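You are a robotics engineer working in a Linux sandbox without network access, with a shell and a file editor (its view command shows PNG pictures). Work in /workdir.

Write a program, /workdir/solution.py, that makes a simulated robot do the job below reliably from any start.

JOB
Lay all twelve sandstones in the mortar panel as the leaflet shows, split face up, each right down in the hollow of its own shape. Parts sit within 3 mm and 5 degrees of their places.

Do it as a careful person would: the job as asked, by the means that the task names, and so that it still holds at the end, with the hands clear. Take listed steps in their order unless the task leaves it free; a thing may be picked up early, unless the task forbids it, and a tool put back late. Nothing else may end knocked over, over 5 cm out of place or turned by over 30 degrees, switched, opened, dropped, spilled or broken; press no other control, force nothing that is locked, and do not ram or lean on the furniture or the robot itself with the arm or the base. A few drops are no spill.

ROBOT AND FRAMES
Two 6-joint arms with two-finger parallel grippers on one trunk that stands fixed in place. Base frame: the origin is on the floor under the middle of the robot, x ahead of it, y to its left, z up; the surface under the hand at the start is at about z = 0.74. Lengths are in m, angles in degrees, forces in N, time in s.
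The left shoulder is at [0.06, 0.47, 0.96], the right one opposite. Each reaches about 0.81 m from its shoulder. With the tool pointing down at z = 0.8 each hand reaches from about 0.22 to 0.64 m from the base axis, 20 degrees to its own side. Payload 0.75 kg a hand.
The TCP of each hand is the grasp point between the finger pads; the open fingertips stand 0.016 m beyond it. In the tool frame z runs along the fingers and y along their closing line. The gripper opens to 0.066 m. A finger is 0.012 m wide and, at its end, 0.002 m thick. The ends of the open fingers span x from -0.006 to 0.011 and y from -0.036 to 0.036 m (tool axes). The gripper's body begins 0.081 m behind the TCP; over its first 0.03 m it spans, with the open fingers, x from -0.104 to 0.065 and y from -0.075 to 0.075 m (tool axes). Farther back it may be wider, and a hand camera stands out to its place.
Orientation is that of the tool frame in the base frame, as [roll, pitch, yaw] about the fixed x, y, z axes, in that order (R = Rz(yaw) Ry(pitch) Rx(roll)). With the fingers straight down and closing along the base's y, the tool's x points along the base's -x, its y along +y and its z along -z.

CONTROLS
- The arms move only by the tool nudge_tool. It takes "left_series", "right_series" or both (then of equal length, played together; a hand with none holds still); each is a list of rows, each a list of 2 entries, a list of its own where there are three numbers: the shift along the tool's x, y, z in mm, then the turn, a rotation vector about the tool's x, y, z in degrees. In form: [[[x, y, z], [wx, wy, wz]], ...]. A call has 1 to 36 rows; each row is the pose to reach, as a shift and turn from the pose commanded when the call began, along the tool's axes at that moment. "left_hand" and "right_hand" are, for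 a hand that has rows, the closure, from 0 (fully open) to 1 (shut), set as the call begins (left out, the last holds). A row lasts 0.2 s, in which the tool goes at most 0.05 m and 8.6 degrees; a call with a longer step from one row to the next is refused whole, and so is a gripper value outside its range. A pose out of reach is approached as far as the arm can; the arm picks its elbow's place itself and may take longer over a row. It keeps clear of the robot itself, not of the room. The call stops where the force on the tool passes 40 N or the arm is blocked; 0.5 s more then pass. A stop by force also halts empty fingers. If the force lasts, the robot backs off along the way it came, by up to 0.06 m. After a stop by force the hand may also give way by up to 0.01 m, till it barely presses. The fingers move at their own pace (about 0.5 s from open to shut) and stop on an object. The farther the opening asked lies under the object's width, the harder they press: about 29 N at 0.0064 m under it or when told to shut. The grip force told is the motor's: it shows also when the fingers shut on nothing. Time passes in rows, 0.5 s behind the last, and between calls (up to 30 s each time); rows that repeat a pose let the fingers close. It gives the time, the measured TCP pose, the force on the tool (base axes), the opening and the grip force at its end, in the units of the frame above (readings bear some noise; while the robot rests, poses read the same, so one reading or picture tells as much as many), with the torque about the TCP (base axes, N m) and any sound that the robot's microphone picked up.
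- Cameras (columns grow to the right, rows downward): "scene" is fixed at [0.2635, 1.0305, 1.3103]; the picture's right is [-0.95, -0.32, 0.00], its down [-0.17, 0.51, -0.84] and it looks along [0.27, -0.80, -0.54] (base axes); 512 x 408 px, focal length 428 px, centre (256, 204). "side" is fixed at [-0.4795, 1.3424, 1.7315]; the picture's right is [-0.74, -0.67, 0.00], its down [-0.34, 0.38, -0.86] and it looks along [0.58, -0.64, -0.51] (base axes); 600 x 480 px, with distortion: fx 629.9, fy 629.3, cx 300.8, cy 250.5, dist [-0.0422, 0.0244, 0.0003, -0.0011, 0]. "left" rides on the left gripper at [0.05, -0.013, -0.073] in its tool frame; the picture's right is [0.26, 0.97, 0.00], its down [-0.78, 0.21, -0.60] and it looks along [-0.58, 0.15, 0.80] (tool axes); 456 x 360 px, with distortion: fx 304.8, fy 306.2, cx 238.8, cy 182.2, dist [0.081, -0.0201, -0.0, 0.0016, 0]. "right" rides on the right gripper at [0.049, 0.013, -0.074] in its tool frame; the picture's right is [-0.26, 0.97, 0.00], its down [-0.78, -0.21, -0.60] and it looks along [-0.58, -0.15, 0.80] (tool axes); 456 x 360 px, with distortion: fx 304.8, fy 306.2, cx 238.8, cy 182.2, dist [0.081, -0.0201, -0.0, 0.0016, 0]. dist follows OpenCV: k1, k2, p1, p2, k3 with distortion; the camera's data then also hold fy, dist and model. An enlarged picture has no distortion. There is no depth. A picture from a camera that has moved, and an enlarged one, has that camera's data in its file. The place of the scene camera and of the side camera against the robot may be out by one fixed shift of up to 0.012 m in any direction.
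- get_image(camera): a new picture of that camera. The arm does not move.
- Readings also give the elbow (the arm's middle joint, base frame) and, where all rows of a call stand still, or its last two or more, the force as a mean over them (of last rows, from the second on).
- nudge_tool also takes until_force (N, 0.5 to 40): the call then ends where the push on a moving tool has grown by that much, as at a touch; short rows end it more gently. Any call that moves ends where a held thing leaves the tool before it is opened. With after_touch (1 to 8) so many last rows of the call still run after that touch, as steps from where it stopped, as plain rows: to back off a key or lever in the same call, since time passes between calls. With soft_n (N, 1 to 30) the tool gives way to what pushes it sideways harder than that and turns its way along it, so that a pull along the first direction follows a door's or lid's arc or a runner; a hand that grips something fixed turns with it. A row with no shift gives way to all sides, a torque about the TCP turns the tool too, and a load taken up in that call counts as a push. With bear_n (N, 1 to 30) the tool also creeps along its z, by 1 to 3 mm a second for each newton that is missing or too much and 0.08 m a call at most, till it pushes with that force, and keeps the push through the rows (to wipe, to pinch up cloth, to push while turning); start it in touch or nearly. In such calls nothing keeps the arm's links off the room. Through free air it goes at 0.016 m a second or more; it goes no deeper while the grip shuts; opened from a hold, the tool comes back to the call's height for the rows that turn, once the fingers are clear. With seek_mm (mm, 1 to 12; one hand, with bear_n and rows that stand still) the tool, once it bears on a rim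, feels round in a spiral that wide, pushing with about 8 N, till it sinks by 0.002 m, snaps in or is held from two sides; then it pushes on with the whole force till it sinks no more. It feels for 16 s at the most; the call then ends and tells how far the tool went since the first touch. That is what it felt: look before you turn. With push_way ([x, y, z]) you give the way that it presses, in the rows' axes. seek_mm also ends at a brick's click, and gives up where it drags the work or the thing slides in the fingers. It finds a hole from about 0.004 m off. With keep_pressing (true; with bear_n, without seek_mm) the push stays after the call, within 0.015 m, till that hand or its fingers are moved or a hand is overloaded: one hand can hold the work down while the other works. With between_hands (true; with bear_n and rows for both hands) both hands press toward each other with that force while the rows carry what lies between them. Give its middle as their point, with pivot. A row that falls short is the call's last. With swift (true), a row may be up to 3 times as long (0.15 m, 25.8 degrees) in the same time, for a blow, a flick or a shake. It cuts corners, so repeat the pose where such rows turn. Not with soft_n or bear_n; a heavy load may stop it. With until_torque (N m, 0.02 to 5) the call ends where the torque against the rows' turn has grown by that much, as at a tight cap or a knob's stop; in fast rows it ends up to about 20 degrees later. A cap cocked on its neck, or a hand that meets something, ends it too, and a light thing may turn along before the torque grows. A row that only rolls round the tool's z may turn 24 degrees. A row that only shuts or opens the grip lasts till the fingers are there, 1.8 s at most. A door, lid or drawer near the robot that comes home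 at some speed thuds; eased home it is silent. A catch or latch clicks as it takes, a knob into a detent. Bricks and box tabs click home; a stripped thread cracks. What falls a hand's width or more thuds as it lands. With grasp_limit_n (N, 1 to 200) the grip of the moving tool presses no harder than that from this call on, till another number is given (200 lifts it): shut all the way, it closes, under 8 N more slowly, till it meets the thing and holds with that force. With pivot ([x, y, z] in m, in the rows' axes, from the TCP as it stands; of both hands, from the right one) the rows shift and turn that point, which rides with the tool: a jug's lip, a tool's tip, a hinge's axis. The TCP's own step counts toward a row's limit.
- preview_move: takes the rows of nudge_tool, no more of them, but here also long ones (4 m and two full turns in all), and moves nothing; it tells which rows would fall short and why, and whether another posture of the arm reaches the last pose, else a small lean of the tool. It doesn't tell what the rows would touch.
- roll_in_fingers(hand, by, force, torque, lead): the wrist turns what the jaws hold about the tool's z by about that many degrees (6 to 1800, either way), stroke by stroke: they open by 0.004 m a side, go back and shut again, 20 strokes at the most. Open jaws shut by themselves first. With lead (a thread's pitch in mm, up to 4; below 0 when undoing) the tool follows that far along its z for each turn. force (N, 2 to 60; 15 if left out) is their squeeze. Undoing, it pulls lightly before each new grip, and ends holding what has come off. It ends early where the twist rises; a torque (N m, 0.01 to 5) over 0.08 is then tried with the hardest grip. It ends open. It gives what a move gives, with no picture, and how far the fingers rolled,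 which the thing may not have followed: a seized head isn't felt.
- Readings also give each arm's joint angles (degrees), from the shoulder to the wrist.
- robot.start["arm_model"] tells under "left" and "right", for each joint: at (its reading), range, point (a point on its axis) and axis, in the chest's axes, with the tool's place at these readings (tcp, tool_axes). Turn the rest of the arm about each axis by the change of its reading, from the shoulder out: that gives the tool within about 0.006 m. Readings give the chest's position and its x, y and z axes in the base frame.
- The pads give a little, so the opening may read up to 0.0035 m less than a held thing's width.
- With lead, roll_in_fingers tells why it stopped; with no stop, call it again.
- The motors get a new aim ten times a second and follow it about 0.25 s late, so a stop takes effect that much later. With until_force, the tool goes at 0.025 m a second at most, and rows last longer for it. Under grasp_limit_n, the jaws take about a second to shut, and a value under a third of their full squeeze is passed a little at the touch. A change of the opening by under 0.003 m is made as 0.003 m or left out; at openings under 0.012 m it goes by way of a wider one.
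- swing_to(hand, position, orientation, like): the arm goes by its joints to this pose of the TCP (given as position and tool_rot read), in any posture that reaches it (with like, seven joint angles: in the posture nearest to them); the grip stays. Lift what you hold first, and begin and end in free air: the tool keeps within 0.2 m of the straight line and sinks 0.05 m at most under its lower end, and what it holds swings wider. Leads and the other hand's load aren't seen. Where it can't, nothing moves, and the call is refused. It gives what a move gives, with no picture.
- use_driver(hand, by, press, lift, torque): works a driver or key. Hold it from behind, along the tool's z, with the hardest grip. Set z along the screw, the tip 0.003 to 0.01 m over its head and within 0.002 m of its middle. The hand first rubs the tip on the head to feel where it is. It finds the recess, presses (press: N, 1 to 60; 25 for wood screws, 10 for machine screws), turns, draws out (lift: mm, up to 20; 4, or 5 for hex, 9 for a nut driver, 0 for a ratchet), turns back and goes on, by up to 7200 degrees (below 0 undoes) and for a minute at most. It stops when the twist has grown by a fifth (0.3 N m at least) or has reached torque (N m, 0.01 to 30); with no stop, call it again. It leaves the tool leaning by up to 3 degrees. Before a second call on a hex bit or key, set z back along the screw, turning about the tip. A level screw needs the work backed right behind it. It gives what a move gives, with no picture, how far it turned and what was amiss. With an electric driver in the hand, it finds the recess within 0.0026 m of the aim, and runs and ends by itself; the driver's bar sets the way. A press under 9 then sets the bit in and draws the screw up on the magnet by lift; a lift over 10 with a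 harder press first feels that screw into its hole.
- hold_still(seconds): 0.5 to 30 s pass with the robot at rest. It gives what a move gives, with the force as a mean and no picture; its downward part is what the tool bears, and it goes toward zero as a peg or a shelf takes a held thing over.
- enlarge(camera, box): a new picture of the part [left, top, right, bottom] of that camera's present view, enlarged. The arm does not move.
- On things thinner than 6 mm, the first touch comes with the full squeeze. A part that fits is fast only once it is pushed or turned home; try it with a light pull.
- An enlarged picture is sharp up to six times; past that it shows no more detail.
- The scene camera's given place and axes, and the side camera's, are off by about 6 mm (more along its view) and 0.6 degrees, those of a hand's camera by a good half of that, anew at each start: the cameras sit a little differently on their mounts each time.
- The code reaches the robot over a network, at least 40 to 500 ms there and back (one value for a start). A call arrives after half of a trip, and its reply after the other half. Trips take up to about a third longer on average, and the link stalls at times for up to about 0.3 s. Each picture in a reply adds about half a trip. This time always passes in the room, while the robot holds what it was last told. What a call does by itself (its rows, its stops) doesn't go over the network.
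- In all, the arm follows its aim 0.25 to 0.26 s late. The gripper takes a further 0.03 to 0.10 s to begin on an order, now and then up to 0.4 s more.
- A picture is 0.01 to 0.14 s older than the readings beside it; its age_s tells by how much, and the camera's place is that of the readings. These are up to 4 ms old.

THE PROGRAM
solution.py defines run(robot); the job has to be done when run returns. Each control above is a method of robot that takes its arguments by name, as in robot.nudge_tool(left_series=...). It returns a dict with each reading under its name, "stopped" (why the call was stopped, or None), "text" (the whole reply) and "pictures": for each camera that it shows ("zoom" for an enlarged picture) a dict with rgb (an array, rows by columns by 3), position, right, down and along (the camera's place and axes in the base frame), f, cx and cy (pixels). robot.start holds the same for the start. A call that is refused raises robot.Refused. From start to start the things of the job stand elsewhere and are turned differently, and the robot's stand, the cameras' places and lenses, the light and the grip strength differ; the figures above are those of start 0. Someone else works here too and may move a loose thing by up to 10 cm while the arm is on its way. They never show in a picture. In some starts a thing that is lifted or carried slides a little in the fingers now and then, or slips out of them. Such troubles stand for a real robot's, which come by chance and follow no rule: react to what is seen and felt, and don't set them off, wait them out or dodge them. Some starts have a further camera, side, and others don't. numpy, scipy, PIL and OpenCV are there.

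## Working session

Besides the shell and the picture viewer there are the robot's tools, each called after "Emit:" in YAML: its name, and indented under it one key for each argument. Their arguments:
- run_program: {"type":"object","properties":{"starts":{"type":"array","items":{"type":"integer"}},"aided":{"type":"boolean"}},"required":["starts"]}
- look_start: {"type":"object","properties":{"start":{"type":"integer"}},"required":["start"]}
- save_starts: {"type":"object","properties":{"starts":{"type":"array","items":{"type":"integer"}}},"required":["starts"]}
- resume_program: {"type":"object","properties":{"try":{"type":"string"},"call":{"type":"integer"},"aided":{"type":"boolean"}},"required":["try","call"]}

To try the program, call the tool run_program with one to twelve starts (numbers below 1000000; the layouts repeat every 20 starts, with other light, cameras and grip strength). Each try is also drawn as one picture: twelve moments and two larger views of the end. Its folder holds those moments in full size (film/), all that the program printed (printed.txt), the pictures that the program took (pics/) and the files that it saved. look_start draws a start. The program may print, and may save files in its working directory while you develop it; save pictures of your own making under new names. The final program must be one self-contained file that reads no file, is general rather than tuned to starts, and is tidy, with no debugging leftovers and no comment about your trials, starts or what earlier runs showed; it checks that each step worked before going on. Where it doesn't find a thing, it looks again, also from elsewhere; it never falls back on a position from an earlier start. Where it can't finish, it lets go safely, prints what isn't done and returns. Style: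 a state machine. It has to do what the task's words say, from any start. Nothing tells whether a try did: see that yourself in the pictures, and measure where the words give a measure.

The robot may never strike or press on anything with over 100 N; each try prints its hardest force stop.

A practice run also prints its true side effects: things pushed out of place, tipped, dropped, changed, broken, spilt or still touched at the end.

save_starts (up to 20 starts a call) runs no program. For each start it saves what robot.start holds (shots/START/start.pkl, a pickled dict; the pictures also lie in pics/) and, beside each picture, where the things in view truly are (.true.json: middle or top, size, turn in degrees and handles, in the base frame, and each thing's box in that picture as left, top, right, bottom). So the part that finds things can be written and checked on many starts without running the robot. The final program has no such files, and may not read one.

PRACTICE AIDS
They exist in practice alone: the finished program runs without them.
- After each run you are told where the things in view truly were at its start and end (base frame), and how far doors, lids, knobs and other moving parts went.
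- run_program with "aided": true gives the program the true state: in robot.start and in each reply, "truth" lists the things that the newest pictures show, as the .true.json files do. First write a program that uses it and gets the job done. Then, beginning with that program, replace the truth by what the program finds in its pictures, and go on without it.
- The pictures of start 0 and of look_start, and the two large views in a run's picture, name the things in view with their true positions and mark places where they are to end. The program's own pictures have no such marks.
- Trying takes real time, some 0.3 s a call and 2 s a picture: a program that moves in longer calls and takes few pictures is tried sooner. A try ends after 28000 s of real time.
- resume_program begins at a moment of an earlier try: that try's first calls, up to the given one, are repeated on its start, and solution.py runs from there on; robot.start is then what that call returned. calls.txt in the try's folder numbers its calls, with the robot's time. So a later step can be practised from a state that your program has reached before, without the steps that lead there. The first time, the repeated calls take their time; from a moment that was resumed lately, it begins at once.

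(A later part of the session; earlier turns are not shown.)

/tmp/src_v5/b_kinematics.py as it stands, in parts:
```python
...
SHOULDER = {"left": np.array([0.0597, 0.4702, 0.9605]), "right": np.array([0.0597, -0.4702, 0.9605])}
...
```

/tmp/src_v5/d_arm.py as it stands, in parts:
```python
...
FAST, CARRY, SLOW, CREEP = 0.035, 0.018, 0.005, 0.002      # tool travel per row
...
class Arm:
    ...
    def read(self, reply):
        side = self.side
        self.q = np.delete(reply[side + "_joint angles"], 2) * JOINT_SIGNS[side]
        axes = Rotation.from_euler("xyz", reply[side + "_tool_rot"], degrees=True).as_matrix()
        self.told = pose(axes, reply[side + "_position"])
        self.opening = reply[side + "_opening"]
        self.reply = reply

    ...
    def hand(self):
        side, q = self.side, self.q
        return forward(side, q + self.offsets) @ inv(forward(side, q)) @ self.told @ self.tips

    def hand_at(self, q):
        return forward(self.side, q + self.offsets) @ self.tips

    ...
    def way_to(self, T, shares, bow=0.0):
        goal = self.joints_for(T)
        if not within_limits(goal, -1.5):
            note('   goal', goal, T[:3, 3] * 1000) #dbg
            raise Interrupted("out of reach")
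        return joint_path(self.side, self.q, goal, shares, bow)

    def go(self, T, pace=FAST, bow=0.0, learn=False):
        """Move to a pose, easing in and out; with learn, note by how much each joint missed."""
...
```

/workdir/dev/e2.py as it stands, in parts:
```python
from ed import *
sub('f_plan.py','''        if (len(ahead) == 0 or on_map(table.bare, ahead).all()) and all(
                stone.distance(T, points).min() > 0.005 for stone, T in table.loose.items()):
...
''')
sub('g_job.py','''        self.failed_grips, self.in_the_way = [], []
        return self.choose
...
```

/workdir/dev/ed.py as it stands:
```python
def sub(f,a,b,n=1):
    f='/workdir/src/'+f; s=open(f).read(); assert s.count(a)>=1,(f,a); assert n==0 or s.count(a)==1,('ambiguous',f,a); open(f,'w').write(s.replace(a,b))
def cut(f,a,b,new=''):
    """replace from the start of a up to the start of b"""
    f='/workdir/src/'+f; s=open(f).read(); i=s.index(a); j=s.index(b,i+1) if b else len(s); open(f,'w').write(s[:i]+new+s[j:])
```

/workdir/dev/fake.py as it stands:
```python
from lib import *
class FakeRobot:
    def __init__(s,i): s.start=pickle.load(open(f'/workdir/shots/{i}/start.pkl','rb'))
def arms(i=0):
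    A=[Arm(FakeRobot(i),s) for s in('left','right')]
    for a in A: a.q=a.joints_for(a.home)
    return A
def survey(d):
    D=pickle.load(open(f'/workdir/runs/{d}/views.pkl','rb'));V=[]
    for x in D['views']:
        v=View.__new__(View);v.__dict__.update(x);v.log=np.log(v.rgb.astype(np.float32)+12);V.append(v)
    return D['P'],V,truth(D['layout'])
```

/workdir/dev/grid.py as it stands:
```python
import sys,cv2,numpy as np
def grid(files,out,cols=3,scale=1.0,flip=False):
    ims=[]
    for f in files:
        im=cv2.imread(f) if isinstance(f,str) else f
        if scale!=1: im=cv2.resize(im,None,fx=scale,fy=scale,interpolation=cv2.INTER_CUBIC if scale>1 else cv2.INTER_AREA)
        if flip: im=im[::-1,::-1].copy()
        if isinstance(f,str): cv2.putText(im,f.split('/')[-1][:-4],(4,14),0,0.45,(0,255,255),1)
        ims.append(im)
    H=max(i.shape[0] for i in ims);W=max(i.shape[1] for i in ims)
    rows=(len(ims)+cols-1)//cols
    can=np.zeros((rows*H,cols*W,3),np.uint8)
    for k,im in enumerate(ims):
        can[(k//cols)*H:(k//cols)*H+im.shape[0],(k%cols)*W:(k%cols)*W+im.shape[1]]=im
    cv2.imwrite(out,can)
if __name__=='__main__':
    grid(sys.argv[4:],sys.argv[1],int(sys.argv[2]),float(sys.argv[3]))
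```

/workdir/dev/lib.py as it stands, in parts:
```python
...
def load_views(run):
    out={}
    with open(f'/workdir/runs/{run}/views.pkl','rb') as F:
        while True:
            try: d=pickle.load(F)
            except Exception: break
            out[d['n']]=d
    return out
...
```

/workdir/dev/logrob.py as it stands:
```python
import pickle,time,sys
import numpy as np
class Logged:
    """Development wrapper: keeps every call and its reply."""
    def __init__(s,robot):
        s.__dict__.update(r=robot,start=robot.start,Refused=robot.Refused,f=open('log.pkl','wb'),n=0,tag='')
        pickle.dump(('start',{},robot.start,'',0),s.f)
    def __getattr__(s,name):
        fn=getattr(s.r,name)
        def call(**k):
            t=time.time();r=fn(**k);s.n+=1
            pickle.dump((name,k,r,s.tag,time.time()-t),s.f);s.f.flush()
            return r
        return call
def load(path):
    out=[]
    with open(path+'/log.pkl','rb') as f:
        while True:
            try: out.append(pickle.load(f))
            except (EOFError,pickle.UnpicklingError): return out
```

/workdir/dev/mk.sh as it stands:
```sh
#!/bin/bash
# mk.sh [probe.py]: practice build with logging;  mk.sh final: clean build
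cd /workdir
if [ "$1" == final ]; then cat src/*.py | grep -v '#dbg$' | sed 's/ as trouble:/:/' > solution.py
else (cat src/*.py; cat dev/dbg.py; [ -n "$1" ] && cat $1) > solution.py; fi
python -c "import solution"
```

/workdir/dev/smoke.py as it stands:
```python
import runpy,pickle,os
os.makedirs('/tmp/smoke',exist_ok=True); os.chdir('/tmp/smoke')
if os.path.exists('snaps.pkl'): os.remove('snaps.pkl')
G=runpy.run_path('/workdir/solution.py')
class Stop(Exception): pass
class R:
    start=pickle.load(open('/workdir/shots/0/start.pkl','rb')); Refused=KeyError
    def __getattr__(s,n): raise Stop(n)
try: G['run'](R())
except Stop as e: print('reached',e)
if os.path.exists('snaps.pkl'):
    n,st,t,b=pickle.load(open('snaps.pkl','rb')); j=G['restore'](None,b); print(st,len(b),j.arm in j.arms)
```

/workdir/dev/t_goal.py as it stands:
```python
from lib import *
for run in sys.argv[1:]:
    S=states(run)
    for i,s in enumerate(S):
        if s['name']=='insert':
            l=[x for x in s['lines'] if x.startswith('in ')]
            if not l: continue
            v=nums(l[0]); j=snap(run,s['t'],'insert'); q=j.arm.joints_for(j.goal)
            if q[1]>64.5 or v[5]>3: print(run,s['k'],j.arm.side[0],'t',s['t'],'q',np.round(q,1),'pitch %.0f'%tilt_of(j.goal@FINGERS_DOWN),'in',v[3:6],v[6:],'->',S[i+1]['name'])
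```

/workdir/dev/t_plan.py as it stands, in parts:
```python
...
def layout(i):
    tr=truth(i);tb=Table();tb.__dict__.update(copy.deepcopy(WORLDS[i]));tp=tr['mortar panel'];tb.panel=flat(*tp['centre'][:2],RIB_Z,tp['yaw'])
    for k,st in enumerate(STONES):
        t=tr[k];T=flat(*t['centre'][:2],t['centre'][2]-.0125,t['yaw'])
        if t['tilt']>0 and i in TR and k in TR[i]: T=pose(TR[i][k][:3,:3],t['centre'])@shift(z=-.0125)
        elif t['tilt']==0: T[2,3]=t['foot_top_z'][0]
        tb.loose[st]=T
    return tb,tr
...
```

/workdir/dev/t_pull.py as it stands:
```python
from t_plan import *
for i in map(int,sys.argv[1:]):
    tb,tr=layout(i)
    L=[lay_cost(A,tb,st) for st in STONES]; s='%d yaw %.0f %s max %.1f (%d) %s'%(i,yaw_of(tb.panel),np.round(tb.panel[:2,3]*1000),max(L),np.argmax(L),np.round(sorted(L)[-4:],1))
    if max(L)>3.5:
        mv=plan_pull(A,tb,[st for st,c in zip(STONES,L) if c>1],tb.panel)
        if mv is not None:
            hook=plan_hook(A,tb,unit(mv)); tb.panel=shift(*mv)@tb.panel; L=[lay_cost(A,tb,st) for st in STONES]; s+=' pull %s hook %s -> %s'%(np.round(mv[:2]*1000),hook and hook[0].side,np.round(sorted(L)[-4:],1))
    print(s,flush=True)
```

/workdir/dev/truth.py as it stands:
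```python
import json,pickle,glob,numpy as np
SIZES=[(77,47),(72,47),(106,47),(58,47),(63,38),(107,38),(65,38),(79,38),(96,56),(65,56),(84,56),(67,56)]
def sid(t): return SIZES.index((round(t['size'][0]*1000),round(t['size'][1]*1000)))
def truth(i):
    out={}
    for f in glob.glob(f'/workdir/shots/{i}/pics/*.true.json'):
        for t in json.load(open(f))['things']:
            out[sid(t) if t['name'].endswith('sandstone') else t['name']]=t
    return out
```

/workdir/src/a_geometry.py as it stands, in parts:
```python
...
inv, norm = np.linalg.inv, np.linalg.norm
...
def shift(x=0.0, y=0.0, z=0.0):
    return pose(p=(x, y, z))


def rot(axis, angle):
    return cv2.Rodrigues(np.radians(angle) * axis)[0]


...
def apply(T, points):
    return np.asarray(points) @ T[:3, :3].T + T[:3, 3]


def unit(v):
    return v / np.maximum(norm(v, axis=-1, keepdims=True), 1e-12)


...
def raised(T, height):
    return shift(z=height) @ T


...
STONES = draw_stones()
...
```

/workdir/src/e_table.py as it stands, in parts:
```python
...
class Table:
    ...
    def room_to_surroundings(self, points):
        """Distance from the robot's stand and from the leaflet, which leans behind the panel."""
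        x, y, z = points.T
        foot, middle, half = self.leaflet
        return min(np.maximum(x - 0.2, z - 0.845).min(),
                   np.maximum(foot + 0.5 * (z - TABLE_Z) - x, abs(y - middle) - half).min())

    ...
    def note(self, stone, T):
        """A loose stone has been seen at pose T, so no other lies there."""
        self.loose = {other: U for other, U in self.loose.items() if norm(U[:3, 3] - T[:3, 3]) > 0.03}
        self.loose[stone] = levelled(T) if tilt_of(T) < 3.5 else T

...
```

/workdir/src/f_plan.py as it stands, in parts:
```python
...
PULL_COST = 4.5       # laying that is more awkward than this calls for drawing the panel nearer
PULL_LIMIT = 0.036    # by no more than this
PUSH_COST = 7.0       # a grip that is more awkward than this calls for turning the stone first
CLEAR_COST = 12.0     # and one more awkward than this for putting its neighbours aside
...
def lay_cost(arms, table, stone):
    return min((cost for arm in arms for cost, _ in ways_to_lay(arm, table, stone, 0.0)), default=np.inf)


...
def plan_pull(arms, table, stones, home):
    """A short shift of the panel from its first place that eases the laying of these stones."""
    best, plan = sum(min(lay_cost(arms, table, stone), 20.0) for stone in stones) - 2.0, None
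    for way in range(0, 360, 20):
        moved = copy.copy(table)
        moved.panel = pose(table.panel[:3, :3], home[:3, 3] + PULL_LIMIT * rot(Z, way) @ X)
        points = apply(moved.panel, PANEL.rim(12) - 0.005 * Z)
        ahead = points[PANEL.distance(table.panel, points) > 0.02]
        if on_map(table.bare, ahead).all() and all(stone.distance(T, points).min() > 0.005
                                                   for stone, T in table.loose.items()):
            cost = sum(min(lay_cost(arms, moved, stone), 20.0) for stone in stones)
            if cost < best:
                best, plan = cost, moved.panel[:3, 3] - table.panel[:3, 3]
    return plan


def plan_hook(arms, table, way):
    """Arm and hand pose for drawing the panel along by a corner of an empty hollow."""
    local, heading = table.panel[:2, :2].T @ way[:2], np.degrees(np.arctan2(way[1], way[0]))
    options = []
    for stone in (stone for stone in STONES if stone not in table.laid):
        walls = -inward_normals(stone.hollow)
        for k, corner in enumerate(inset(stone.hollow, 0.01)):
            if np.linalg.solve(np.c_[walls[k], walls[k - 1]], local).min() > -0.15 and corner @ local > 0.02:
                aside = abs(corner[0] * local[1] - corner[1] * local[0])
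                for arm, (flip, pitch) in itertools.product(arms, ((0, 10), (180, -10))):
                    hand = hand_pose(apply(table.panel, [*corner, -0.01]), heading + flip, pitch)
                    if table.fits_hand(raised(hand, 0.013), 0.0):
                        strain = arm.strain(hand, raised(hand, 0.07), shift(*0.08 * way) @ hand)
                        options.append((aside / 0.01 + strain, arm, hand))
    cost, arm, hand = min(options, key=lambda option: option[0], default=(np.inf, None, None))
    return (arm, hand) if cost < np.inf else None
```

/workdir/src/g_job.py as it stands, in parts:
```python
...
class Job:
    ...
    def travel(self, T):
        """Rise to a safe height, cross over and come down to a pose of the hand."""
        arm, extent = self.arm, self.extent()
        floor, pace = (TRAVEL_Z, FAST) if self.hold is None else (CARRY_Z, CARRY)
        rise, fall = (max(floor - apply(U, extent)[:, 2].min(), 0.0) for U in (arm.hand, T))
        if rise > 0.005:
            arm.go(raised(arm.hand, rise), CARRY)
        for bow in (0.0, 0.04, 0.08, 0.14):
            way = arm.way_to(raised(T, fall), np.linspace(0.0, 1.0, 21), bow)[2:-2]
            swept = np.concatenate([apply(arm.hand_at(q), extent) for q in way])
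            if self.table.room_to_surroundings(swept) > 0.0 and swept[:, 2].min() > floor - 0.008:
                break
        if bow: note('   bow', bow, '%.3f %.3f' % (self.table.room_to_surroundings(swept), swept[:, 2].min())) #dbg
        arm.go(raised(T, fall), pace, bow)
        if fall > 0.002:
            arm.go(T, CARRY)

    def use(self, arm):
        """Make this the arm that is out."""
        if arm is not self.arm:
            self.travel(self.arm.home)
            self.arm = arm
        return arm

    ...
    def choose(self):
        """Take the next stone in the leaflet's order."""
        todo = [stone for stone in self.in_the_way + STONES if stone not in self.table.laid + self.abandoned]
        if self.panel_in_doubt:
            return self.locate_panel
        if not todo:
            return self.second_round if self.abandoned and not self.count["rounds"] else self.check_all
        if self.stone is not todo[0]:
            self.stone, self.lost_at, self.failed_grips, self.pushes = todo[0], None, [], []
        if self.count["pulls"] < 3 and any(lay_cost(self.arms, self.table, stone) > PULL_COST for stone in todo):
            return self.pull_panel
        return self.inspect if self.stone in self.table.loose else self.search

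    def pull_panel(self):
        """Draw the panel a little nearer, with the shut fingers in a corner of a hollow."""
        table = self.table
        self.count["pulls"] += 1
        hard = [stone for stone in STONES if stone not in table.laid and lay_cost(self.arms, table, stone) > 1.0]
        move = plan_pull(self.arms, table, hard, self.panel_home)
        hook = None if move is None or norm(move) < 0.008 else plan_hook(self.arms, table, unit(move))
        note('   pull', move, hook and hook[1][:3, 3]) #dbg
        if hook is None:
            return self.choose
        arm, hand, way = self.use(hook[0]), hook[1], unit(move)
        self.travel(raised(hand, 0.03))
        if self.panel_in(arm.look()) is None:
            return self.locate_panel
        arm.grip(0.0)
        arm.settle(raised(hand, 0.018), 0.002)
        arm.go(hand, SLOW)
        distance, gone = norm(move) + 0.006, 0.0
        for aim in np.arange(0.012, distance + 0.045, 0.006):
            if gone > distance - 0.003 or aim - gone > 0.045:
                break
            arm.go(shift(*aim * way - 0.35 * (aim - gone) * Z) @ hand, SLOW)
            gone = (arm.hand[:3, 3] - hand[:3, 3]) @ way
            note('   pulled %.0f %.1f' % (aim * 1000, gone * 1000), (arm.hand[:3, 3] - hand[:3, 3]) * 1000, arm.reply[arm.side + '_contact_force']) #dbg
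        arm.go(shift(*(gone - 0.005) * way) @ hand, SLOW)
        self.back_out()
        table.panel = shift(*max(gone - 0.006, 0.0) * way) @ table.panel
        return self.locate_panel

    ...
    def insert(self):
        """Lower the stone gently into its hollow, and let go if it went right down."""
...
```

```bash
cd /workdir; for r in 52 29 35 39; do echo == $r; grep -v "^     v" runs/022_start$r/notes.txt | grep -B9 -A7 "^!! trouble" | cut -c1-190 | grep -v "^-- choose\|^-- plan\|   pre \|   down " ; done | head -120
```

```text
== 52
   found 2 0.92 [505.6 366.6 750. ] yaw 175 tilt 3
-- pick 2 left t=610
   grip left p0 a0 h16 cost 0.0 lay 0.066 [-11.2  36.   92.3  -3.4  53.8  -6.6]
   shut -0.4 [ 0.1  0.1 -0.2  0.4  1.2 -0.3]
!! stopped stopped in row 11 (left hand): the held thing left the tool; the commanded pose is now the measured one
   reply t: 629.0 | left_position: [0.5035, 0.3719, 0.8151] | left_tool_rot: [-177.5, -2.1, 177.1] | left_contact_force: [0.0, 0.0, -3.5] | left_ft_torque: [-0.01, -0.04, 0.0] | left_opening
!! trouble Interrupted('stopped in row 11 (left hand): the held thing left the tool; the commanded pose is now the measured one')
-- recover 2 left t=629
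!! lost the stone at [0.5 0.4 0.8]
-- search 2 left t=636
   found 2 0.92 [507.7 365.  751.9] yaw 174 tilt 0
   found 9 0.75 [542.4 506.1 750.3] yaw 86 tilt 4
   found 7 0.69 [647.1 393.7 747.8] yaw -59 tilt 5
--
   found 3 0.86 [ 411.6 -142.6  752.4] yaw 54 tilt 3
-- pick 3 right t=737
   grip right p0 a0 h16 cost 0.0 lay 0.066 [43.6 39.4 85.8  0.1 53.9 -7. ]
   shut -0.8 [-0.  -0.  -0.2 -0.6 -0.9 -0.3]
!! stopped stopped in row 9 (right hand): the held thing left the tool; the commanded pose is now the measured one
   reply t: 752.7 | left_position: [0.3217, 0.4668, 0.9969] | left_tool_rot: [-176.6, -2.1, -179.2] | left_contact_force: [1.1, -0.7, -0.4] | left_ft_torque: [0.01, 0.0, 0.03] | left_opening
!! trouble Interrupted('stopped in row 9 (right hand): the held thing left the tool; the commanded pose is now the measured one')
-- recover 3 right t=753
!! lost the stone at [ 0.4 -0.1  0.8]
-- search 3 right t=760
   found 3 0.88 [ 411.3 -144.7  753.2] yaw 55 tilt 4
   found 4 0.84 [ 527.9 -260.9  746.1] yaw 82 tilt 6
   found 8 0.82 [ 405.7 -302.1  748.6] yaw 30 tilt 4
--
   shut -0.4 [ 0.  -0.6  0.4  0.3  0.8  3.1]
   hold 0.94 0.93 35 col 1.9 [-0.2  0.5 -0.5  0.9 -0.3 -0.4] open -0.4
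-- carry 8 right t=1350
   lay cost inf [ 0.1 -0.2  0.3  0.1 -0.6 14.2]
-- set_down 8 right t=1350
   set down at (array([ 0.3, -0.1,  0.7]), np.float64(90.0), np.float64(0.0))
!! stopped stopped in row 11 (right hand): the held thing left the tool; the commanded pose is now the measured one
   reply t: 1357.9 | left_position: [0.3255, 0.4664, 1.0011] | left_tool_rot: [-176.7, -0.7, -178.7] | left_contact_force: [1.4, 0.8, 0.9] | left_ft_torque: [-0.01, 0.07, 0.0] | left_opening
!! trouble Interrupted('stopped in row 11 (right hand): the held thing left the tool; the commanded pose is now the measured one')
-- recover 8 right t=1358
!! lost the stone at [ 0.3 -0.2  0.8]
-- search 8 right t=1365
   found 8 0.90 [ 346.7 -231.7  740.6] yaw 61 tilt 3
-- inspect 8 right t=1380
   found 8 0.92 [ 347.3 -230.   739. ] yaw 61 tilt 0
-- pick 8 right t=1390
   grip right p-8 a0 h16 cost 0.1 fetch 0.066 [ 38.4  22.8 122.7   6.7  26.3 155.9]
   shut -0.6 [ 0.1  0.4  0.3 -1.5 -0.  -1.7]
!! stopped stopped in row 10 (right hand): the held thing left the tool; the commanded pose is now the measured one
   reply t: 1408.2 | left_position: [0.3248, 0.466, 1.0004] | left_tool_rot: [-176.7, -0.7, -178.7] | left_contact_force: [-0.3, 1.0, -0.3] | left_ft_torque: [0.04, 0.0, -0.03] | left_openin
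!! trouble Interrupted('stopped in row 10 (right hand): the held thing left the tool; the commanded pose is now the measured one')
-- recover 8 right t=1408
!! lost the stone at [ 0.4 -0.2  0.8]
-- search 8 right t=1416
   found 8 0.88 [ 350.7 -231.7  740.8] yaw 61 tilt 3
-- inspect 8 right t=1431
   found 8 0.92 [ 349.5 -231.5  738.7] yaw 61 tilt 0
== 29
   grip left p35 a-6 h17 cost 2.4 lay 0.066 [-51.2  64.4  43.  -28.3  47.7  48.6]
   shut -0.5 [-0.  -0.5  0.   1.   1.2  2.2]
   hold 0.81 0.82 45 col 1.3 [ 0.   1.9  0.7 -1.   0.4  1.1] open -0.5
-- carry 3 left t=518
   lay cost 0.0 [ -0.1 -35.9  -0.3  -4.8   0.8  18.7]
!! stopped stopped in row 8 (left hand): the held thing left the tool; the commanded pose is now the measured one
   reply t: 524.4 | left_position: [0.4867, -0.0261, 0.836] | left_tool_rot: [-176.8, 34.7, 95.7] | left_contact_force: [4.7, -3.3, 0.2] | left_ft_torque: [0.08, 0.06, 0.01] | left_opening: 
!! trouble Interrupted('stopped in row 8 (left hand): the held thing left the tool; the commanded pose is now the measured one')
-- recover 3 left t=524
!! lost the stone at [ 0.5 -0.   0.8]
-- search 3 left t=532
   found 3 0.90 [455.4 -64.3 755.1] yaw -87 tilt 3
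   found 5 0.89 [516.7 -97.7 752.7] yaw -87 tilt 0
-- inspect 3 right t=557
== 35
   grip left p0 a0 h16 cost 0.0 lay 0.066 [ -60.7   43.9   79.4   -2.1   55.4 -150.6]
   shut -0.5 [-0.1  0.1 -0.  -0.9  0.2  0.5]
   hold 0.89 0.87 62 col 1.5 [ 0.  -1.1  0.3  0.7  0.1 -0.6] open -0.5
-- carry 10 left t=1411
   lay cost 0.0 [-0.   0.6 -0.2 -1.3 -1.5 16.5]
!! stopped stopped in row 22 (left hand): the held thing left the tool; the commanded pose is now the measured one
   reply t: 1418.7 | left_position: [0.3438, 0.0633, 0.842] | left_tool_rot: [-179.5, -0.8, -162.8] | left_contact_force: [0.0, -1.2, 0.0] | left_ft_torque: [0.04, 0.02, 0.01] | left_opening
!! trouble Interrupted('stopped in row 22 (left hand): the held thing left the tool; the commanded pose is now the measured one')
-- recover 10 left t=1419
!! lost the stone at [0.3 0.1 0.8]
-- search 10 left t=1425
   found 10 0.85 [334.2  58.3 756.7] yaw 33 tilt 21
-- inspect 10 left t=1439
   found 10 0.80 [334.3  58.4 756.7] yaw 33 tilt 21
== 39
   found 4 0.88 [ 560.1 -297.8  750.4] yaw -146 tilt 0
-- pick 4 right t=644
   grip right p0 a0 h11 cost 0.0 fetch 0.066 [ 18.3  48.6  68.8   2.3  61.6 -15.6]
   shut -0.5 [-0.2 -0.  -0.1  0.   0.2 -2. ]
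!! stopped stopped in row 11 (right hand): the held thing left the tool; the commanded pose is now the measured one
   reply t: 659.4 | left_position: [0.3318, 0.4693, 0.9987] | left_tool_rot: [-178.2, 0.2, -178.6] | left_contact_force: [0.5, 0.8, 0.1] | left_ft_torque: [0.03, -0.01, -0.07] | left_opening
!! trouble Interrupted('stopped in row 11 (right hand): the held thing left the tool; the commanded pose is now the measured one')
-- recover 4 right t=659
!! lost the stone at [ 0.6 -0.3  0.8]
-- search 4 right t=666
   found 4 0.88 [ 559.4 -299.6  751.3] yaw -146 tilt 4
   found 5 0.87 [ 533.5 -149.4  740.1] yaw -107 tilt 5
   found 10 0.83 [ 658.2 -316.7  746.7] yaw 70 tilt 5
```

```bash
cd /workdir/dev; export OMP_NUM_THREADS=1; cat > t_pull3.py <<'E'
from t_plan import *
tb,tr=layout(8); home=tb.panel
for way in map(int,sys.argv[1:]):
    o=[]
    for d in (.024,.028,.032,.036,.040,.044):
        tb.panel=shift(*d*rot(Z,way)@X)@home
        o.append('/'.join('%.1f'%lay_cost([a],tb,STONES[0]) for a in A)+' (%.1f)'%lay_cost(A,tb,STONES[4]))
    print(way,'  '.join(o),flush=True)
E
python t_pull3.py 120 140 160 > /tmp/a.txt & python t_pull3.py 180 200 220 > /tmp/b.txt; wait; cat /tmp/a.txt /tmp/b.txt; python t_goal.py $(cd ../runs; ls -d 022_*)
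```

```text
120 inf/inf (3.3)  11.1/inf (2.9)  8.9/inf (2.6)  7.4/inf (2.2)  6.5/inf (1.9)  5.6/inf (1.7)
140 inf/inf (3.3)  11.1/inf (2.8)  9.0/inf (2.4)  7.4/inf (2.1)  6.5/inf (1.8)  5.5/inf (1.6)
160 inf/inf (3.4)  inf/inf (3.0)  11.1/inf (2.7)  9.2/inf (2.3)  8.3/inf (2.0)  6.8/inf (1.7)
180 inf/inf (4.0)  inf/11.5 (3.6)  inf/10.9 (3.4)  inf/9.0 (3.0)  inf/8.4 (2.8)  11.1/7.2 (2.5)
200 inf/10.8 (5.0)  inf/8.6 (4.8)  inf/7.2 (4.6)  inf/6.4 (4.3)  inf/5.7 (4.1)  inf/5.0 (3.9)
220 inf/8.7 (6.7)  inf/7.2 (6.7)  inf/6.3 (6.7)  inf/5.6 (6.7)  inf/4.8 (6.7)  inf/4.3 (6.7)
022_start30 6 l t 1026 q [-29.8  65.5  34.2  -1.4  87.9 -21.9] pitch 10 in [ 0.1  0.9 -1. ] [ 7.3 -3.7  8.9] -> check
022_start31 6 l t 1018 q [-30.6  43.5  78.2   3.7  54.  148.6] pitch 7 in [ 1.3 -0.6  3.7] [-1.5  1.9  7. ] -> check
022_start39 11 l t 1554 q [-41.2  64.8  42.7  33.5  53.6 -68.6] pitch 36 in [ 0.8 -1.8  2.6] [-8.7  6.4  3.7] -> check
022_start44 0 l t 329 q [-43.1  66.1  40.2  25.3  46.  -53.1] pitch 36 in [-2.3  0.5  5.3] [-12.8   9.5   6. ] -> align
022_start44 0 l t 343 q [-43.4  65.4  42.1  27.5  44.4 -55.4] pitch 37 in [-1.9  0.8  3.6] [-5.5  4.1  5.3] -> check
022_start46 3 r t 599 q [ 39.   64.   45.6  32.9  49.9 -66.7] pitch 37 in [-2.   1.3  3.6] [-8.3 -4.9  3.8] -> check
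022_start47 3 l t 731 q [ -36.5   64.6   39.3  -21.7   61.6 -122.5] pitch 24 in [0.  0.1 1. ] [-4.   5.5  4.4] -> check
022_start52 0 l t 480 q [-38.8  64.5  38.4  19.3  68.3 114. ] pitch 24 in [-2.8  4.8 10.6] [-9.   4.4  5.5] -> align
022_start68 0 l t 417 q [-47.5  66.6  41.4  38.5  51.9 -76.3] pitch 42 in [-0.1  1.5  2.1] [-4.   5.1  4.4] -> check
022_start68 1 l t 499 q [-47.   63.3  39.5  10.   67.5 121.6] pitch 17 in [-3.8  3.3  9.6] [-6.6  7.4  7.6] -> align
```

```bash
cd /workdir/dev; export OMP_NUM_THREADS=1; cat > e3.py <<'E'
from ed import *
sub('f_plan.py',"PULL_LIMIT = 0.036    # by no more than this\n","PULLS = 0.024, 0.036  # by one of these distances\nSTRAY_LIMIT = 0.043   # and if it slides farther than this, it is taken back a little\n")
sub('f_plan.py','''    best, plan = sum(min(lay_cost(arms, table, stone), 20.0) for stone in stones) - 2.0, None
    for way in range(0, 360, 20):
''','''    best, plan = sum(min(lay_cost(arms, table, stone), 20.0) for stone in stones) + 3.0, None
    for distance, way in itertools.product(PULLS, range(0, 360, 20)):
''')
sub('f_plan.py',"home[:3, 3] + PULL_LIMIT * rot(Z, way) @ X)","home[:3, 3] + distance * rot(Z, way) @ X)")
sub('f_plan.py',"cost = sum(min(lay_cost(arms, moved, stone), 20.0) for stone in stones)\n","cost = distance / 0.005 + sum(min(lay_cost(arms, moved, stone), 20.0) for stone in stones)\n")
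sub('f_plan.py','''.min() > -0.15 and corner @ local > 0.02:
                aside = abs(corner[0] * local[1] - corner[1] * local[0])
''','''.min() > -0.15:
                askew = abs(corner[0] * local[1] - corner[1] * local[0]) / 0.01 + 10.0 * (corner @ local < 0.02)
''')
sub('f_plan.py',"options.append((aside / 0.01 + strain, arm, hand))","options.append((askew + strain, arm, hand))")
sub('g_job.py','''        if self.count["pulls"] < 3 and any(lay_cost(self.arms, self.table, stone) > PULL_COST for stone in todo):
            return self.pull_panel
        return self.inspect if self.stone in self.table.loose else self.search
''','''        if any(lay_cost(self.arms, self.table, stone) > PULL_COST for stone in todo):
            if self.count["pulls"] < 3:
                return self.pull_panel
        elif self.count["pulls"] and self.count["returns"] < 3 and norm(self.way_home()) > STRAY_LIMIT:
            return self.return_panel
        return self.inspect if self.stone in self.table.loose else self.search

    def way_home(self):
        return self.panel_home[:3, 3] - self.table.panel[:3, 3]
''')
cut('g_job.py','    def pull_panel(self):','        arm, hand, way = self.use(hook[0])','''    def pull_panel(self):
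        """Draw the panel a little nearer, for hollows at the very end of the arms' reach."""
        table = self.table
        self.count["pulls"] += 1
        hard = [stone for stone in STONES if stone not in table.laid and lay_cost(self.arms, table, stone) > 1.0]
        move = plan_pull(self.arms, table, hard, self.panel_home)
        return self.choose if move is None or norm(move) < 0.006 else self.shift_panel(move)

    def return_panel(self):
        """Take the panel back toward its first place, once those hollows are filled."""
        self.count["returns"] += 1
        return self.shift_panel(0.012 * unit(self.way_home()))

    def shift_panel(self, move):
        """Slide the panel along, with the shut fingers in a corner of a hollow."""
        table, hook = self.table, plan_hook(self.arms, self.table, unit(move))
        note('   pull', move * 1000, hook and hook[1][:3, 3] * 1000) #dbg
        if hook is None:
            return self.choose
''')
sub('g_job.py','''        distance, gone = norm(move) + 0.006, 0.0
        for aim in np.arange(0.012, distance + 0.045, 0.006):
            if gone > distance - 0.003 or aim - gone > 0.045:
                break
''','''        distance, aim, gone = norm(move) + 0.003, 0.006, 0.0
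        while gone < distance and aim - gone < 0.045:
            aim += 0.006 if distance - gone > 0.012 else 0.003
''')
sub('g_job.py',"table.panel = shift(*max(gone - 0.006, 0.0) * way) @ table.panel","table.panel = shift(*max(gone - 0.004, 0.0) * way) @ table.panel")
E
python e3.py; sed -i 's/if max(L)>3.5:/if max(L)>PULL_COST:/; s/hook and hook\[0\].side/hook and (hook[0].side,np.round(hook[1][:2,3]*1000))/' t_pull.py; time python t_pull.py 6 7 8 14 15; grep -n "^-- choose 0" ../runs/022_start68/notes.txt; cat resume.py
```

```text
6 yaw -90 [500. 130.] max 8.3 (3) [0.1 1.  1.  8.3] pull [-18.  15.] hook ('left', array([424., 183.])) -> [0.  0.3 0.4 2.8]
7 yaw -87 [504. 138.] max 6.5 (3) [0.1 1.  1.  6.5] pull [-18.  15.] hook ('left', array([426., 187.])) -> [0.  0.2 0.4 2.5]
8 yaw -178 [501.  55.] max inf (0) [1.2 3.3 7.  inf] pull [-28.  23.] hook ('left', array([427., 128.])) -> [0.4 1.1 2.1 7.4]
14 yaw -90 [500. 130.] max 8.3 (3) [0.1 1.  1.  8.3] pull [-18.  15.] hook ('left', array([424., 183.])) -> [0.  0.3 0.4 2.8]
15 yaw -93 [501. 139.] max 5.3 (3) [0.1 0.9 1.  5.3] pull [-18.  15.] hook ('left', array([428., 196.])) -> [0.  0.1 0.1 2.4]
72:-- choose 0 left t=265
75:-- choose 0 left t=265
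78:-- choose 0 left t=265
99:-- choose 0 right t=360
128:-- choose 0 left t=452
import sys,pickle,base64,subprocess
# resume.py RUN T [state] [extra.py]: build solution.py that goes on from the snapshot at robot time T
run,t=sys.argv[1],float(sys.argv[2]); S=[]
with open(f'/workdir/runs/{run}/snaps.pkl','rb') as F:
    while True:
        try: S.append(pickle.load(F))
        except EOFError: break
name=sys.argv[3] if len(sys.argv)>3 and sys.argv[3]!='-' else None
n,st,tt,blob=min((s for s in S if name in(None,s[1])),key=lambda s:abs(s[2]-t))
extra=open(sys.argv[4]).read() if len(sys.argv)>4 else 'def tweak(job): pass\n'
open('/tmp/probe.py','w').write(extra+f"""
def run(robot):
    rb = start_logging(robot); rb.n = {n}; job = restore(rb, base64.b64decode({base64.b64encode(blob)!r}))
    for a in job.arms: a.reply = dict(t={tt})
    job.start = job.{st}; tweak(job); job.run()
""")
subprocess.run(['/workdir/dev/mk.sh','/tmp/probe.py']); print('call',n,st,tt)
real	0m28.416s
user	0m28.236s
sys	0m0.091s
```

```bash
cd /workdir; python dev/resume.py 022_start68 452 choose
```

```text
call 152 choose 451.7
```

Emit:
resume_program:
  try: "022_start68"
  call: 152

```text
start 68: the program ran to its end; ended at 1781 s after 507 calls; force stops 3, the hardest at 40 N; side effects: none; picture: runs/023_start68/film.png
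truly, at the start (base frame, m): mortar panel middle [0.501, 0.055, 0.753], turned -178.0 degrees; orange sandstone middle [0.442, -0.32, 0.764], turned -75.0 degrees; cream sandstone middle [0.48, 0.563, 0.764], turned -71.0 degrees; brown sandstone middle [0.683, -0.245, 0.763], turned 71.0 degrees; yellow sandstone middle [0.622, 0.528, 0.764], turned -95.0 degrees; beige sandstone middle [0.528, -0.245, 0.764], turned -177.0 degrees; red sandstone middle [0.524, -0.192, 0.765], turned 179.0 degrees; yellow sandstone middle [0.34, 0.454, 0.752], turned 99.0 degrees; cream sandstone middle [0.636, 0.351, 0.764], turned 21.0 degrees; brown sandstone middle [0.657, -0.15, 0.765], turned 6.0 degrees; yellow sandstone middle [0.426, 0.386, 0.764], turned -20.0 degrees; beige sandstone middle [0.53, 0.403, 0.764], turned 92.0 degrees; orange sandstone middle [0.39, -0.176, 0.765], turned 90.0 degrees; second stone board middle [0.53, -0.205, 0.746], turned -90.0 degrees; teal t-shirt middle [0.445, -0.498, 0.762], its own corners (two of the hem, then the upper outer ends) [[0.468, -0.549, 0.743], [0.439, -0.494, 0.742], [0.507, -0.466, 0.741], [0.33, -0.542, 0.741]], the middle of its top edge [0.41, -0.453, 0.742], 22% lying open
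truly, at the end (base frame, m): mortar panel middle [0.468, 0.088, 0.753], turned -177.0 degrees; orange sandstone middle [0.574, 0.147, 0.765], turned -177.0 degrees; cream sandstone middle [0.495, 0.143, 0.765], turned -177.0 degrees; brown sandstone middle [0.419, 0.139, 0.766], turned -177.0 degrees; yellow sandstone middle [0.343, 0.136, 0.765], turned -176.0 degrees; beige sandstone middle [0.593, 0.089, 0.765], turned -177.0 degrees; red sandstone middle [0.507, 0.085, 0.766], turned -177.0 degrees; yellow sandstone middle [0.422, 0.081, 0.765], turned -177.0 degrees; cream sandstone middle [0.352, 0.078, 0.765], turned -177.0 degrees; brown sandstone middle [0.588, 0.035, 0.766], turned -177.0 degrees; yellow sandstone middle [0.513, 0.032, 0.765], turned -177.0 degrees; beige sandstone middle [0.425, 0.026, 0.765], turned -177.0 degrees; orange sandstone middle [0.343, 0.021, 0.766], turned -177.0 degrees; teal t-shirt middle [0.445, -0.498, 0.762], its own corners (two of the hem, then the upper outer ends) [[0.468, -0.549, 0.743], [0.439, -0.494, 0.742], [0.507, -0.466, 0.741], [0.33, -0.542, 0.741]], the middle of its top edge [0.41, -0.453, 0.742], 22% lying open; first stone board middle [0.53, 0.465, 0.746], turned -90.0 degrees; second stone board middle [0.53, -0.205, 0.746], turned -90.0 degrees
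All twelve stones are laid.
```

```bash
cd /workdir; grep -v "^     v" runs/023_start68/notes.txt | cut -c1-330 | head -60
```

```text
-- choose 0 left t=452
-- return_panel 1 left t=452
   pull [ 8.5 -8.5  0. ] [454.2 122.2 756. ]
   panel 0.87 0.81 218 [ 0.1 -0.1 -0.  -0.   1.1  0.6]
   pulled 12 5.2 [ 3.8 -3.6  0.3] [-16.8, 16.3, 16.2]
   pulled 15 5.2 [ 3.9 -3.5  0.3] [-20.5, 18.5, 18.2]
!! stopped stopped in row 7 (left hand): the force on the tool passed its limit at 40 N (the readings are from after the stop); the commanded pose is now the measured one
   reply t: 473.4 | left_position: [0.4592, 0.1224, 0.7717] | left_tool_rot: [-176.4, 6.7, 141.4] | left_contact_force: [-0.8, -0.1, 5.3] | left_ft_torque: [-0.04, -0.02, -0.01] | left_opening: 0.0 | left_grasp_force: 0.0 | left_joint angles: [39.7, 44.6, 0.0, 78.0, 4.4, 50.8, -1.7] | left_elbow: [0.255, 0.3079, 1.132] | right_p
!! trouble Interrupted('stopped in row 7 (left hand): the force on the tool passed its limit at 40 N (the readings are from after the stop); the commanded pose is now the measured one')
-- recover 1 left t=473
-- choose 1 left t=480
-- return_panel 1 left t=480
   pull [ 8.5 -8.5  0. ] [454.2 122.2 756. ]
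   panel 0.88 0.82 218 [ 0.1 -0.1 -0.  -0.5  1.3  0.6]
   pulled 12 5.5 [ 4.1 -3.8  0.3] [-19.2, 15.6, 17.3]
   pulled 15 5.7 [ 4.2 -3.8  0.4] [-22.5, 20.0, 19.3]
!! stopped stopped in row 7 (left hand): the force on the tool passed its limit at 40 N (the readings are from after the stop); the commanded pose is now the measured one
   reply t: 499.1 | left_position: [0.4593, 0.1222, 0.7718] | left_tool_rot: [-176.5, 6.7, 141.8] | left_contact_force: [1.0, -0.1, 3.5] | left_ft_torque: [0.0, 0.04, -0.02] | left_opening: 0.0 | left_grasp_force: 25.4 | left_joint angles: [39.8, 44.6, 0.0, 78.1, 4.3, 50.7, -1.2] | left_elbow: [0.2542, 0.3079, 1.1319] | right_po
!! trouble Interrupted('stopped in row 7 (left hand): the force on the tool passed its limit at 40 N (the readings are from after the stop); the commanded pose is now the measured one')
-- recover 1 left t=499
-- choose 1 left t=506
-- return_panel 1 left t=506
   pull [ 8.5 -8.5  0. ] [454.2 122.2 756. ]
   panel 0.88 0.82 215 [ 0.1 -0.1 -0.  -0.1  1.3  0.6]
   pulled 12 5.2 [ 4.  -3.4  0.2] [-15.9, 14.5, 15.0]
   pulled 15 5.5 [ 4.1 -3.7  0.2] [-21.6, 20.8, 19.1]
!! stopped stopped in row 7 (left hand): the force on the tool passed its limit at 40 N (the readings are from after the stop); the commanded pose is now the measured one
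   reply t: 524.9 | left_position: [0.4592, 0.1223, 0.7717] | left_tool_rot: [-176.3, 6.6, 141.9] | left_contact_force: [-0.3, -1.0, 3.9] | left_ft_torque: [-0.01, 0.01, -0.04] | left_opening: 0.0 | left_grasp_force: 25.9 | left_joint angles: [39.7, 44.7, 0.0, 77.9, 4.5, 50.8, -1.2] | left_elbow: [0.255, 0.308, 1.131] | right_po
!! trouble Interrupted('stopped in row 7 (left hand): the force on the tool passed its limit at 40 N (the readings are from after the stop); the commanded pose is now the measured one')
-- recover 1 left t=525
-- choose 1 left t=532
-- inspect 1 left t=532
   found 1 0.90 [427.6 384.6 753.8] yaw -20 tilt 0
-- plan 1 left t=545
-- pick 1 left t=545
   grip left p-16 a0 h16 cost 0.4 lay 0.066 [-12.4  33.6  98.6  -1.7  64.4   2.2]
   pre 0.96 0.95 43 col 0.9 [-0.1 -0.  -0.1  0.2  0.  -1.8]
   down [-0.   0.3  0.1 -0.4  0.1 -1.1] [-0.3, -0.2, 1.3]
   shut -0.7 [-0.   0.3  0.2 -0.4  0.2 -1.2]
   hold 0.90 0.86 31 col 0.7 [-0.5 -0.3  0.1  0.9 -0.  -1.7] open -0.7
-- carry 1 left t=564
   lay cost 0.2 [ 0.2 16.1  0.  -0.8  1.5 16.1]
-- align 1 left t=579
   hold 0.92 0.90 31 col 1.6 [-0.3 -0.4  0.2  0.6 -0.1 -1. ] open -0.7
   panel 0.90 0.90 75 [ 0.2 -0.   0.2 -0.3  0.5  0.2]
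-- insert 1 left t=579
   over [ 0.   0.2  0.1 -0.5  0.2 18.7]
   in [ 0.   0.1  0.   0.5 -0.8 -0.4] [-6.4, 6.1, 5.0]
-- check 1 left t=596
   panel 0.91 0.89 260 [ 0.2 -0.1  0.1 -0.8  0.1 -0.1]
   panel 0.96 0.96 123 [ 0.1 -0.   0.1 -0.4  0.8  0.5]
   seat 1 0.87 0.80 89 col 0.8 [ 1.3 -1.6 -0.3 -0.3 -0.4 -1.6] top -0.4
-- choose 1 left t=607
-- inspect 2 left t=607
   found 2 0.95 [532.  402.7 751.7] yaw 92 tilt 0
-- plan 2 left t=620
-- pick 2 left t=620
   grip left p0 a0 h16 cost 0.0 lay 0.066 [  -6.4   38.5   87.4   -3.7   54.7 -102.6]
   pre 0.96 0.96 44 col 1.0 [ 0.  -0.   0.1  0.1 -0.8 -0.6]
   down [-0.1 -0.   0.3  1.   0.1 -0.3] [5.4, -1.8, -3.2]
```

```bash
cd /workdir/dev; cat > e4.py <<'E'
from ed import *
sub('g_job.py','''        distance, aim, gone = norm(move) + 0.003, 0.006, 0.0
        while gone < distance and aim - gone < 0.045:
            aim += 0.006 if distance - gone > 0.012 else 0.003
            arm.go(shift(*aim * way - 0.35 * (aim - gone) * Z) @ hand, SLOW)
''','''        slope = 0.35 * way[:2] @ unit(hand[:2, 3] - SHOULDER[arm.side][:2])   # the arm rises as it pulls
        distance, aim, gone = norm(move) + 0.003, 0.006, 0.0
        while gone < distance and aim - gone < 0.045 and arm.force < 33.0:
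            aim += 0.006 if distance - gone > 0.015 else 0.003
            arm.go(shift(*aim * way + slope * (aim - gone) * Z) @ hand, SLOW)
''')
sub('d_arm.py','''        self.opening = reply[side + "_opening"]
''','''        self.opening, self.force = reply[side + "_opening"], norm(reply[side + "_contact_force"])
''')
E
python e4.py; cat > /tmp/tw.py <<'E'
def tweak(job):
    for a in job.arms: a.force = 0.0
    def inspect():
        note('END', job.way_home() * 1000); return job.finish
    job.inspect = inspect
E
cd ..; python dev/resume.py 022_start68 452 choose /tmp/tw.py
```

```text
call 152 choose 451.7
```

Emit:
resume_program:
  try: "022_start68"
  call: 152

```text
start 68: the program ran to its end; ended at 516 s after 25 calls; force stops 0; side effects: none; picture: runs/024_start68/film.png
truly, at the start (base frame, m): mortar panel middle [0.501, 0.055, 0.753], turned -178.0 degrees; orange sandstone middle [0.442, -0.32, 0.764], turned -75.0 degrees; cream sandstone middle [0.48, 0.563, 0.764], turned -71.0 degrees; brown sandstone middle [0.683, -0.245, 0.763], turned 71.0 degrees; yellow sandstone middle [0.622, 0.528, 0.764], turned -95.0 degrees; beige sandstone middle [0.528, -0.245, 0.764], turned -177.0 degrees; red sandstone middle [0.524, -0.192, 0.765], turned 179.0 degrees; yellow sandstone middle [0.34, 0.454, 0.752], turned 99.0 degrees; cream sandstone middle [0.636, 0.351, 0.764], turned 21.0 degrees; brown sandstone middle [0.657, -0.15, 0.765], turned 6.0 degrees; yellow sandstone middle [0.426, 0.386, 0.764], turned -20.0 degrees; beige sandstone middle [0.53, 0.403, 0.764], turned 92.0 degrees; orange sandstone middle [0.39, -0.176, 0.765], turned 90.0 degrees; second stone board middle [0.53, -0.205, 0.746], turned -90.0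 degrees; teal t-shirt middle [0.445, -0.498, 0.762], its own corners (two of the hem, then the upper outer ends) [[0.468, -0.549, 0.743], [0.439, -0.494, 0.742], [0.507, -0.466, 0.741], [0.33, -0.542, 0.741]], the middle of its top edge [0.41, -0.453, 0.742], 22% lying open
truly, at the end (base frame, m): mortar panel middle [0.475, 0.08, 0.753], turned -177.0 degrees; orange sandstone middle [0.442, -0.32, 0.764], turned -75.0 degrees; cream sandstone middle [0.48, 0.563, 0.764], turned -71.0 degrees; brown sandstone middle [0.683, -0.245, 0.763], turned 71.0 degrees; yellow sandstone middle [0.622, 0.528, 0.764], turned -95.0 degrees; beige sandstone middle [0.528, -0.245, 0.764], turned -177.0 degrees; red sandstone middle [0.524, -0.192, 0.765], turned 179.0 degrees; yellow sandstone middle [0.34, 0.454, 0.752], turned 99.0 degrees; cream sandstone middle [0.636, 0.351, 0.764], turned 21.0 degrees; brown sandstone middle [0.595, 0.028, 0.766], turned -177.0 degrees; yellow sandstone middle [0.426, 0.386, 0.764], turned -20.0 degrees; beige sandstone middle [0.53, 0.403, 0.764], turned 92.0 degrees; orange sandstone middle [0.39, -0.176, 0.765], turned 90.0 degrees; teal t-shirt middle [0.445, -0.498, 0.762], its own corners (two of the hem, then the upper outer ends) [[0.468, -0.549, 0.743], [0.439, -0.494, 0.742], [0.507, -0.466, 0.741], [0.33, -0.542, 0.741]], the middle of its top edge [0.41, -0.453, 0.742], 22% lying open; first stone board middle [0.53, 0.465, 0.746], turned -90.0 degrees; second stone board middle [0.53, -0.205, 0.746], turned -90.0 degrees
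Not laid: yellow stone (row 1, place 2), beige stone (row 1, place 3), orange stone (row 1, place 4), beige stone (row 2, place 1), red stone (row 2, place 2), yellow stone (row 2, place 3), cream stone (row 2, place 4), orange stone (row 3, place 1), cream stone (row 3, place 2), brown stone (row 3, place 3), yellow stone (row 3, place 4)
```

```bash
cd /workdir; grep -v "^     v" runs/024_start68/notes.txt | cut -c1-200 | head -50
```

```text
-- choose 0 left t=452
-- return_panel 1 left t=452
   pull [ 8.5 -8.5  0. ] [454.2 122.2 756. ]
   panel 0.87 0.81 219 [ 0.1 -0.1 -0.  -0.2  1.   0.6]
   pulled 12 5.4 [ 3.7 -4.   2. ] [-10.7, 9.7, 3.6]
   pulled 15 5.6 [ 3.7 -4.1  1.9] [-13.4, 12.7, 7.6]
   pulled 18 5.6 [ 3.8 -4.1  1.9] [-15.8, 14.5, 11.0]
   pulled 21 5.7 [ 3.9 -4.1  2. ] [-17.8, 17.4, 12.3]
   pulled 24 7.7 [ 5.5 -5.4  1.8] [-16.9, 17.6, 12.9]
   pulled 27 11.0 [ 8.  -7.6  2.1] [-18.8, 19.0, 14.2]
   pulled 30 14.2 [ 10.2 -10.    2.2] [-17.4, 16.8, 12.9]
   pulled 33 17.2 [ 12.2 -12.2   2.2] [-16.3, 14.5, 6.5]
-- locate_panel 1 left t=491
   panel search (0.9231371365434943, np.float64(0.9145067686972922), 398, array([ 0.1,  0.1, -0.3,  0.9, -0.6,  0.2]))
-- choose 1 left t=502
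-- inspect 1 left t=502
END [ 25.7 -25.2   0. ]
-- finish 1 left t=502
```

```bash
cd /workdir; grep -h "   bow" runs/02[123]_*/notes.txt | sort | uniq -c | sort -k3,3n -k4,4n | head -70; python - <<'E'
import sys; sys.path.insert(0,'/workdir/dev')
from lib import *
d=load_views('022_start52'); print(len(d))
E
```

```text
      1    bow 0.14 -0.027 0.797
      1    bow 0.14 -0.027 0.798
      1    bow 0.14 -0.019 0.798
      1    bow 0.14 -0.015 0.797
      1    bow 0.14 -0.015 0.799
      1    bow 0.14 -0.013 0.799
      1    bow 0.14 -0.007 0.838
      1    bow 0.14 0.016 0.797
      1    bow 0.14 0.020 0.798
      1    bow 0.14 0.045 0.799
      1    bow 0.14 0.053 0.799
194
```

View /workdir/start0/pics/000_side.png

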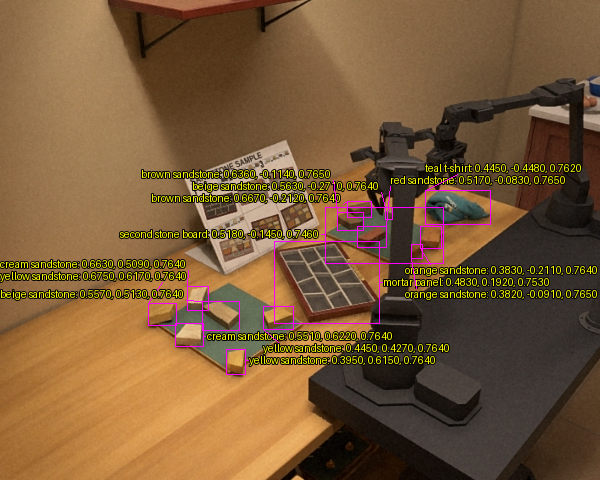

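```bash
cd /workdir/dev; cat > e5.py <<'E'
from ed import *
cut('g_job.py','        for bow in (0.0, 0.04, 0.08, 0.14):','        if fall > 0.002:','''
        def trespass(bow):
            way = arm.way_to(raised(T, fall), np.linspace(0.0, 1.0, 21), bow)[2:-2]
            swept = np.concatenate([apply(arm.hand_at(q), extent) for q in way])
            return max(-self.table.room_to_surroundings(swept), floor - 0.014 - swept[:, 2].min(), 0.0)

        if trespass(0.0): note('   bow', [trespass(b) * 1000 for b in (0.0, 0.04, 0.08, 0.14)]) #dbg
        arm.go(raised(T, fall), pace, min((0.0, 0.04, 0.08, 0.14), key=trespass))
''')
E
python e5.py; cd ..; sed -n '/    def travel/,/    def use/p' src/g_job.py; dev/mk.sh; python dev/smoke.py 2>&1 | tail -3
```

```text
    def travel(self, T):
        """Rise to a safe height, cross over and come down to a pose of the hand."""
        arm, extent = self.arm, self.extent()
        floor, pace = (TRAVEL_Z, FAST) if self.hold is None else (CARRY_Z, CARRY)
        rise, fall = (max(floor - apply(U, extent)[:, 2].min(), 0.0) for U in (arm.hand, T))
        if rise > 0.005:
            arm.go(raised(arm.hand, rise), CARRY)

        def trespass(bow):
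            way = arm.way_to(raised(T, fall), np.linspace(0.0, 1.0, 21), bow)[2:-2]
            swept = np.concatenate([apply(arm.hand_at(q), extent) for q in way])
            return max(-self.table.room_to_surroundings(swept), floor - 0.014 - swept[:, 2].min(), 0.0)

        if trespass(0.0): note('   bow', [trespass(b) * 1000 for b in (0.0, 0.04, 0.08, 0.14)]) #dbg
        arm.go(raised(T, fall), pace, min((0.0, 0.04, 0.08, 0.14), key=trespass))
        if fall > 0.002:
            arm.go(T, CARRY)

    def use(self, arm):
reached swing_to
start 1813 True
```

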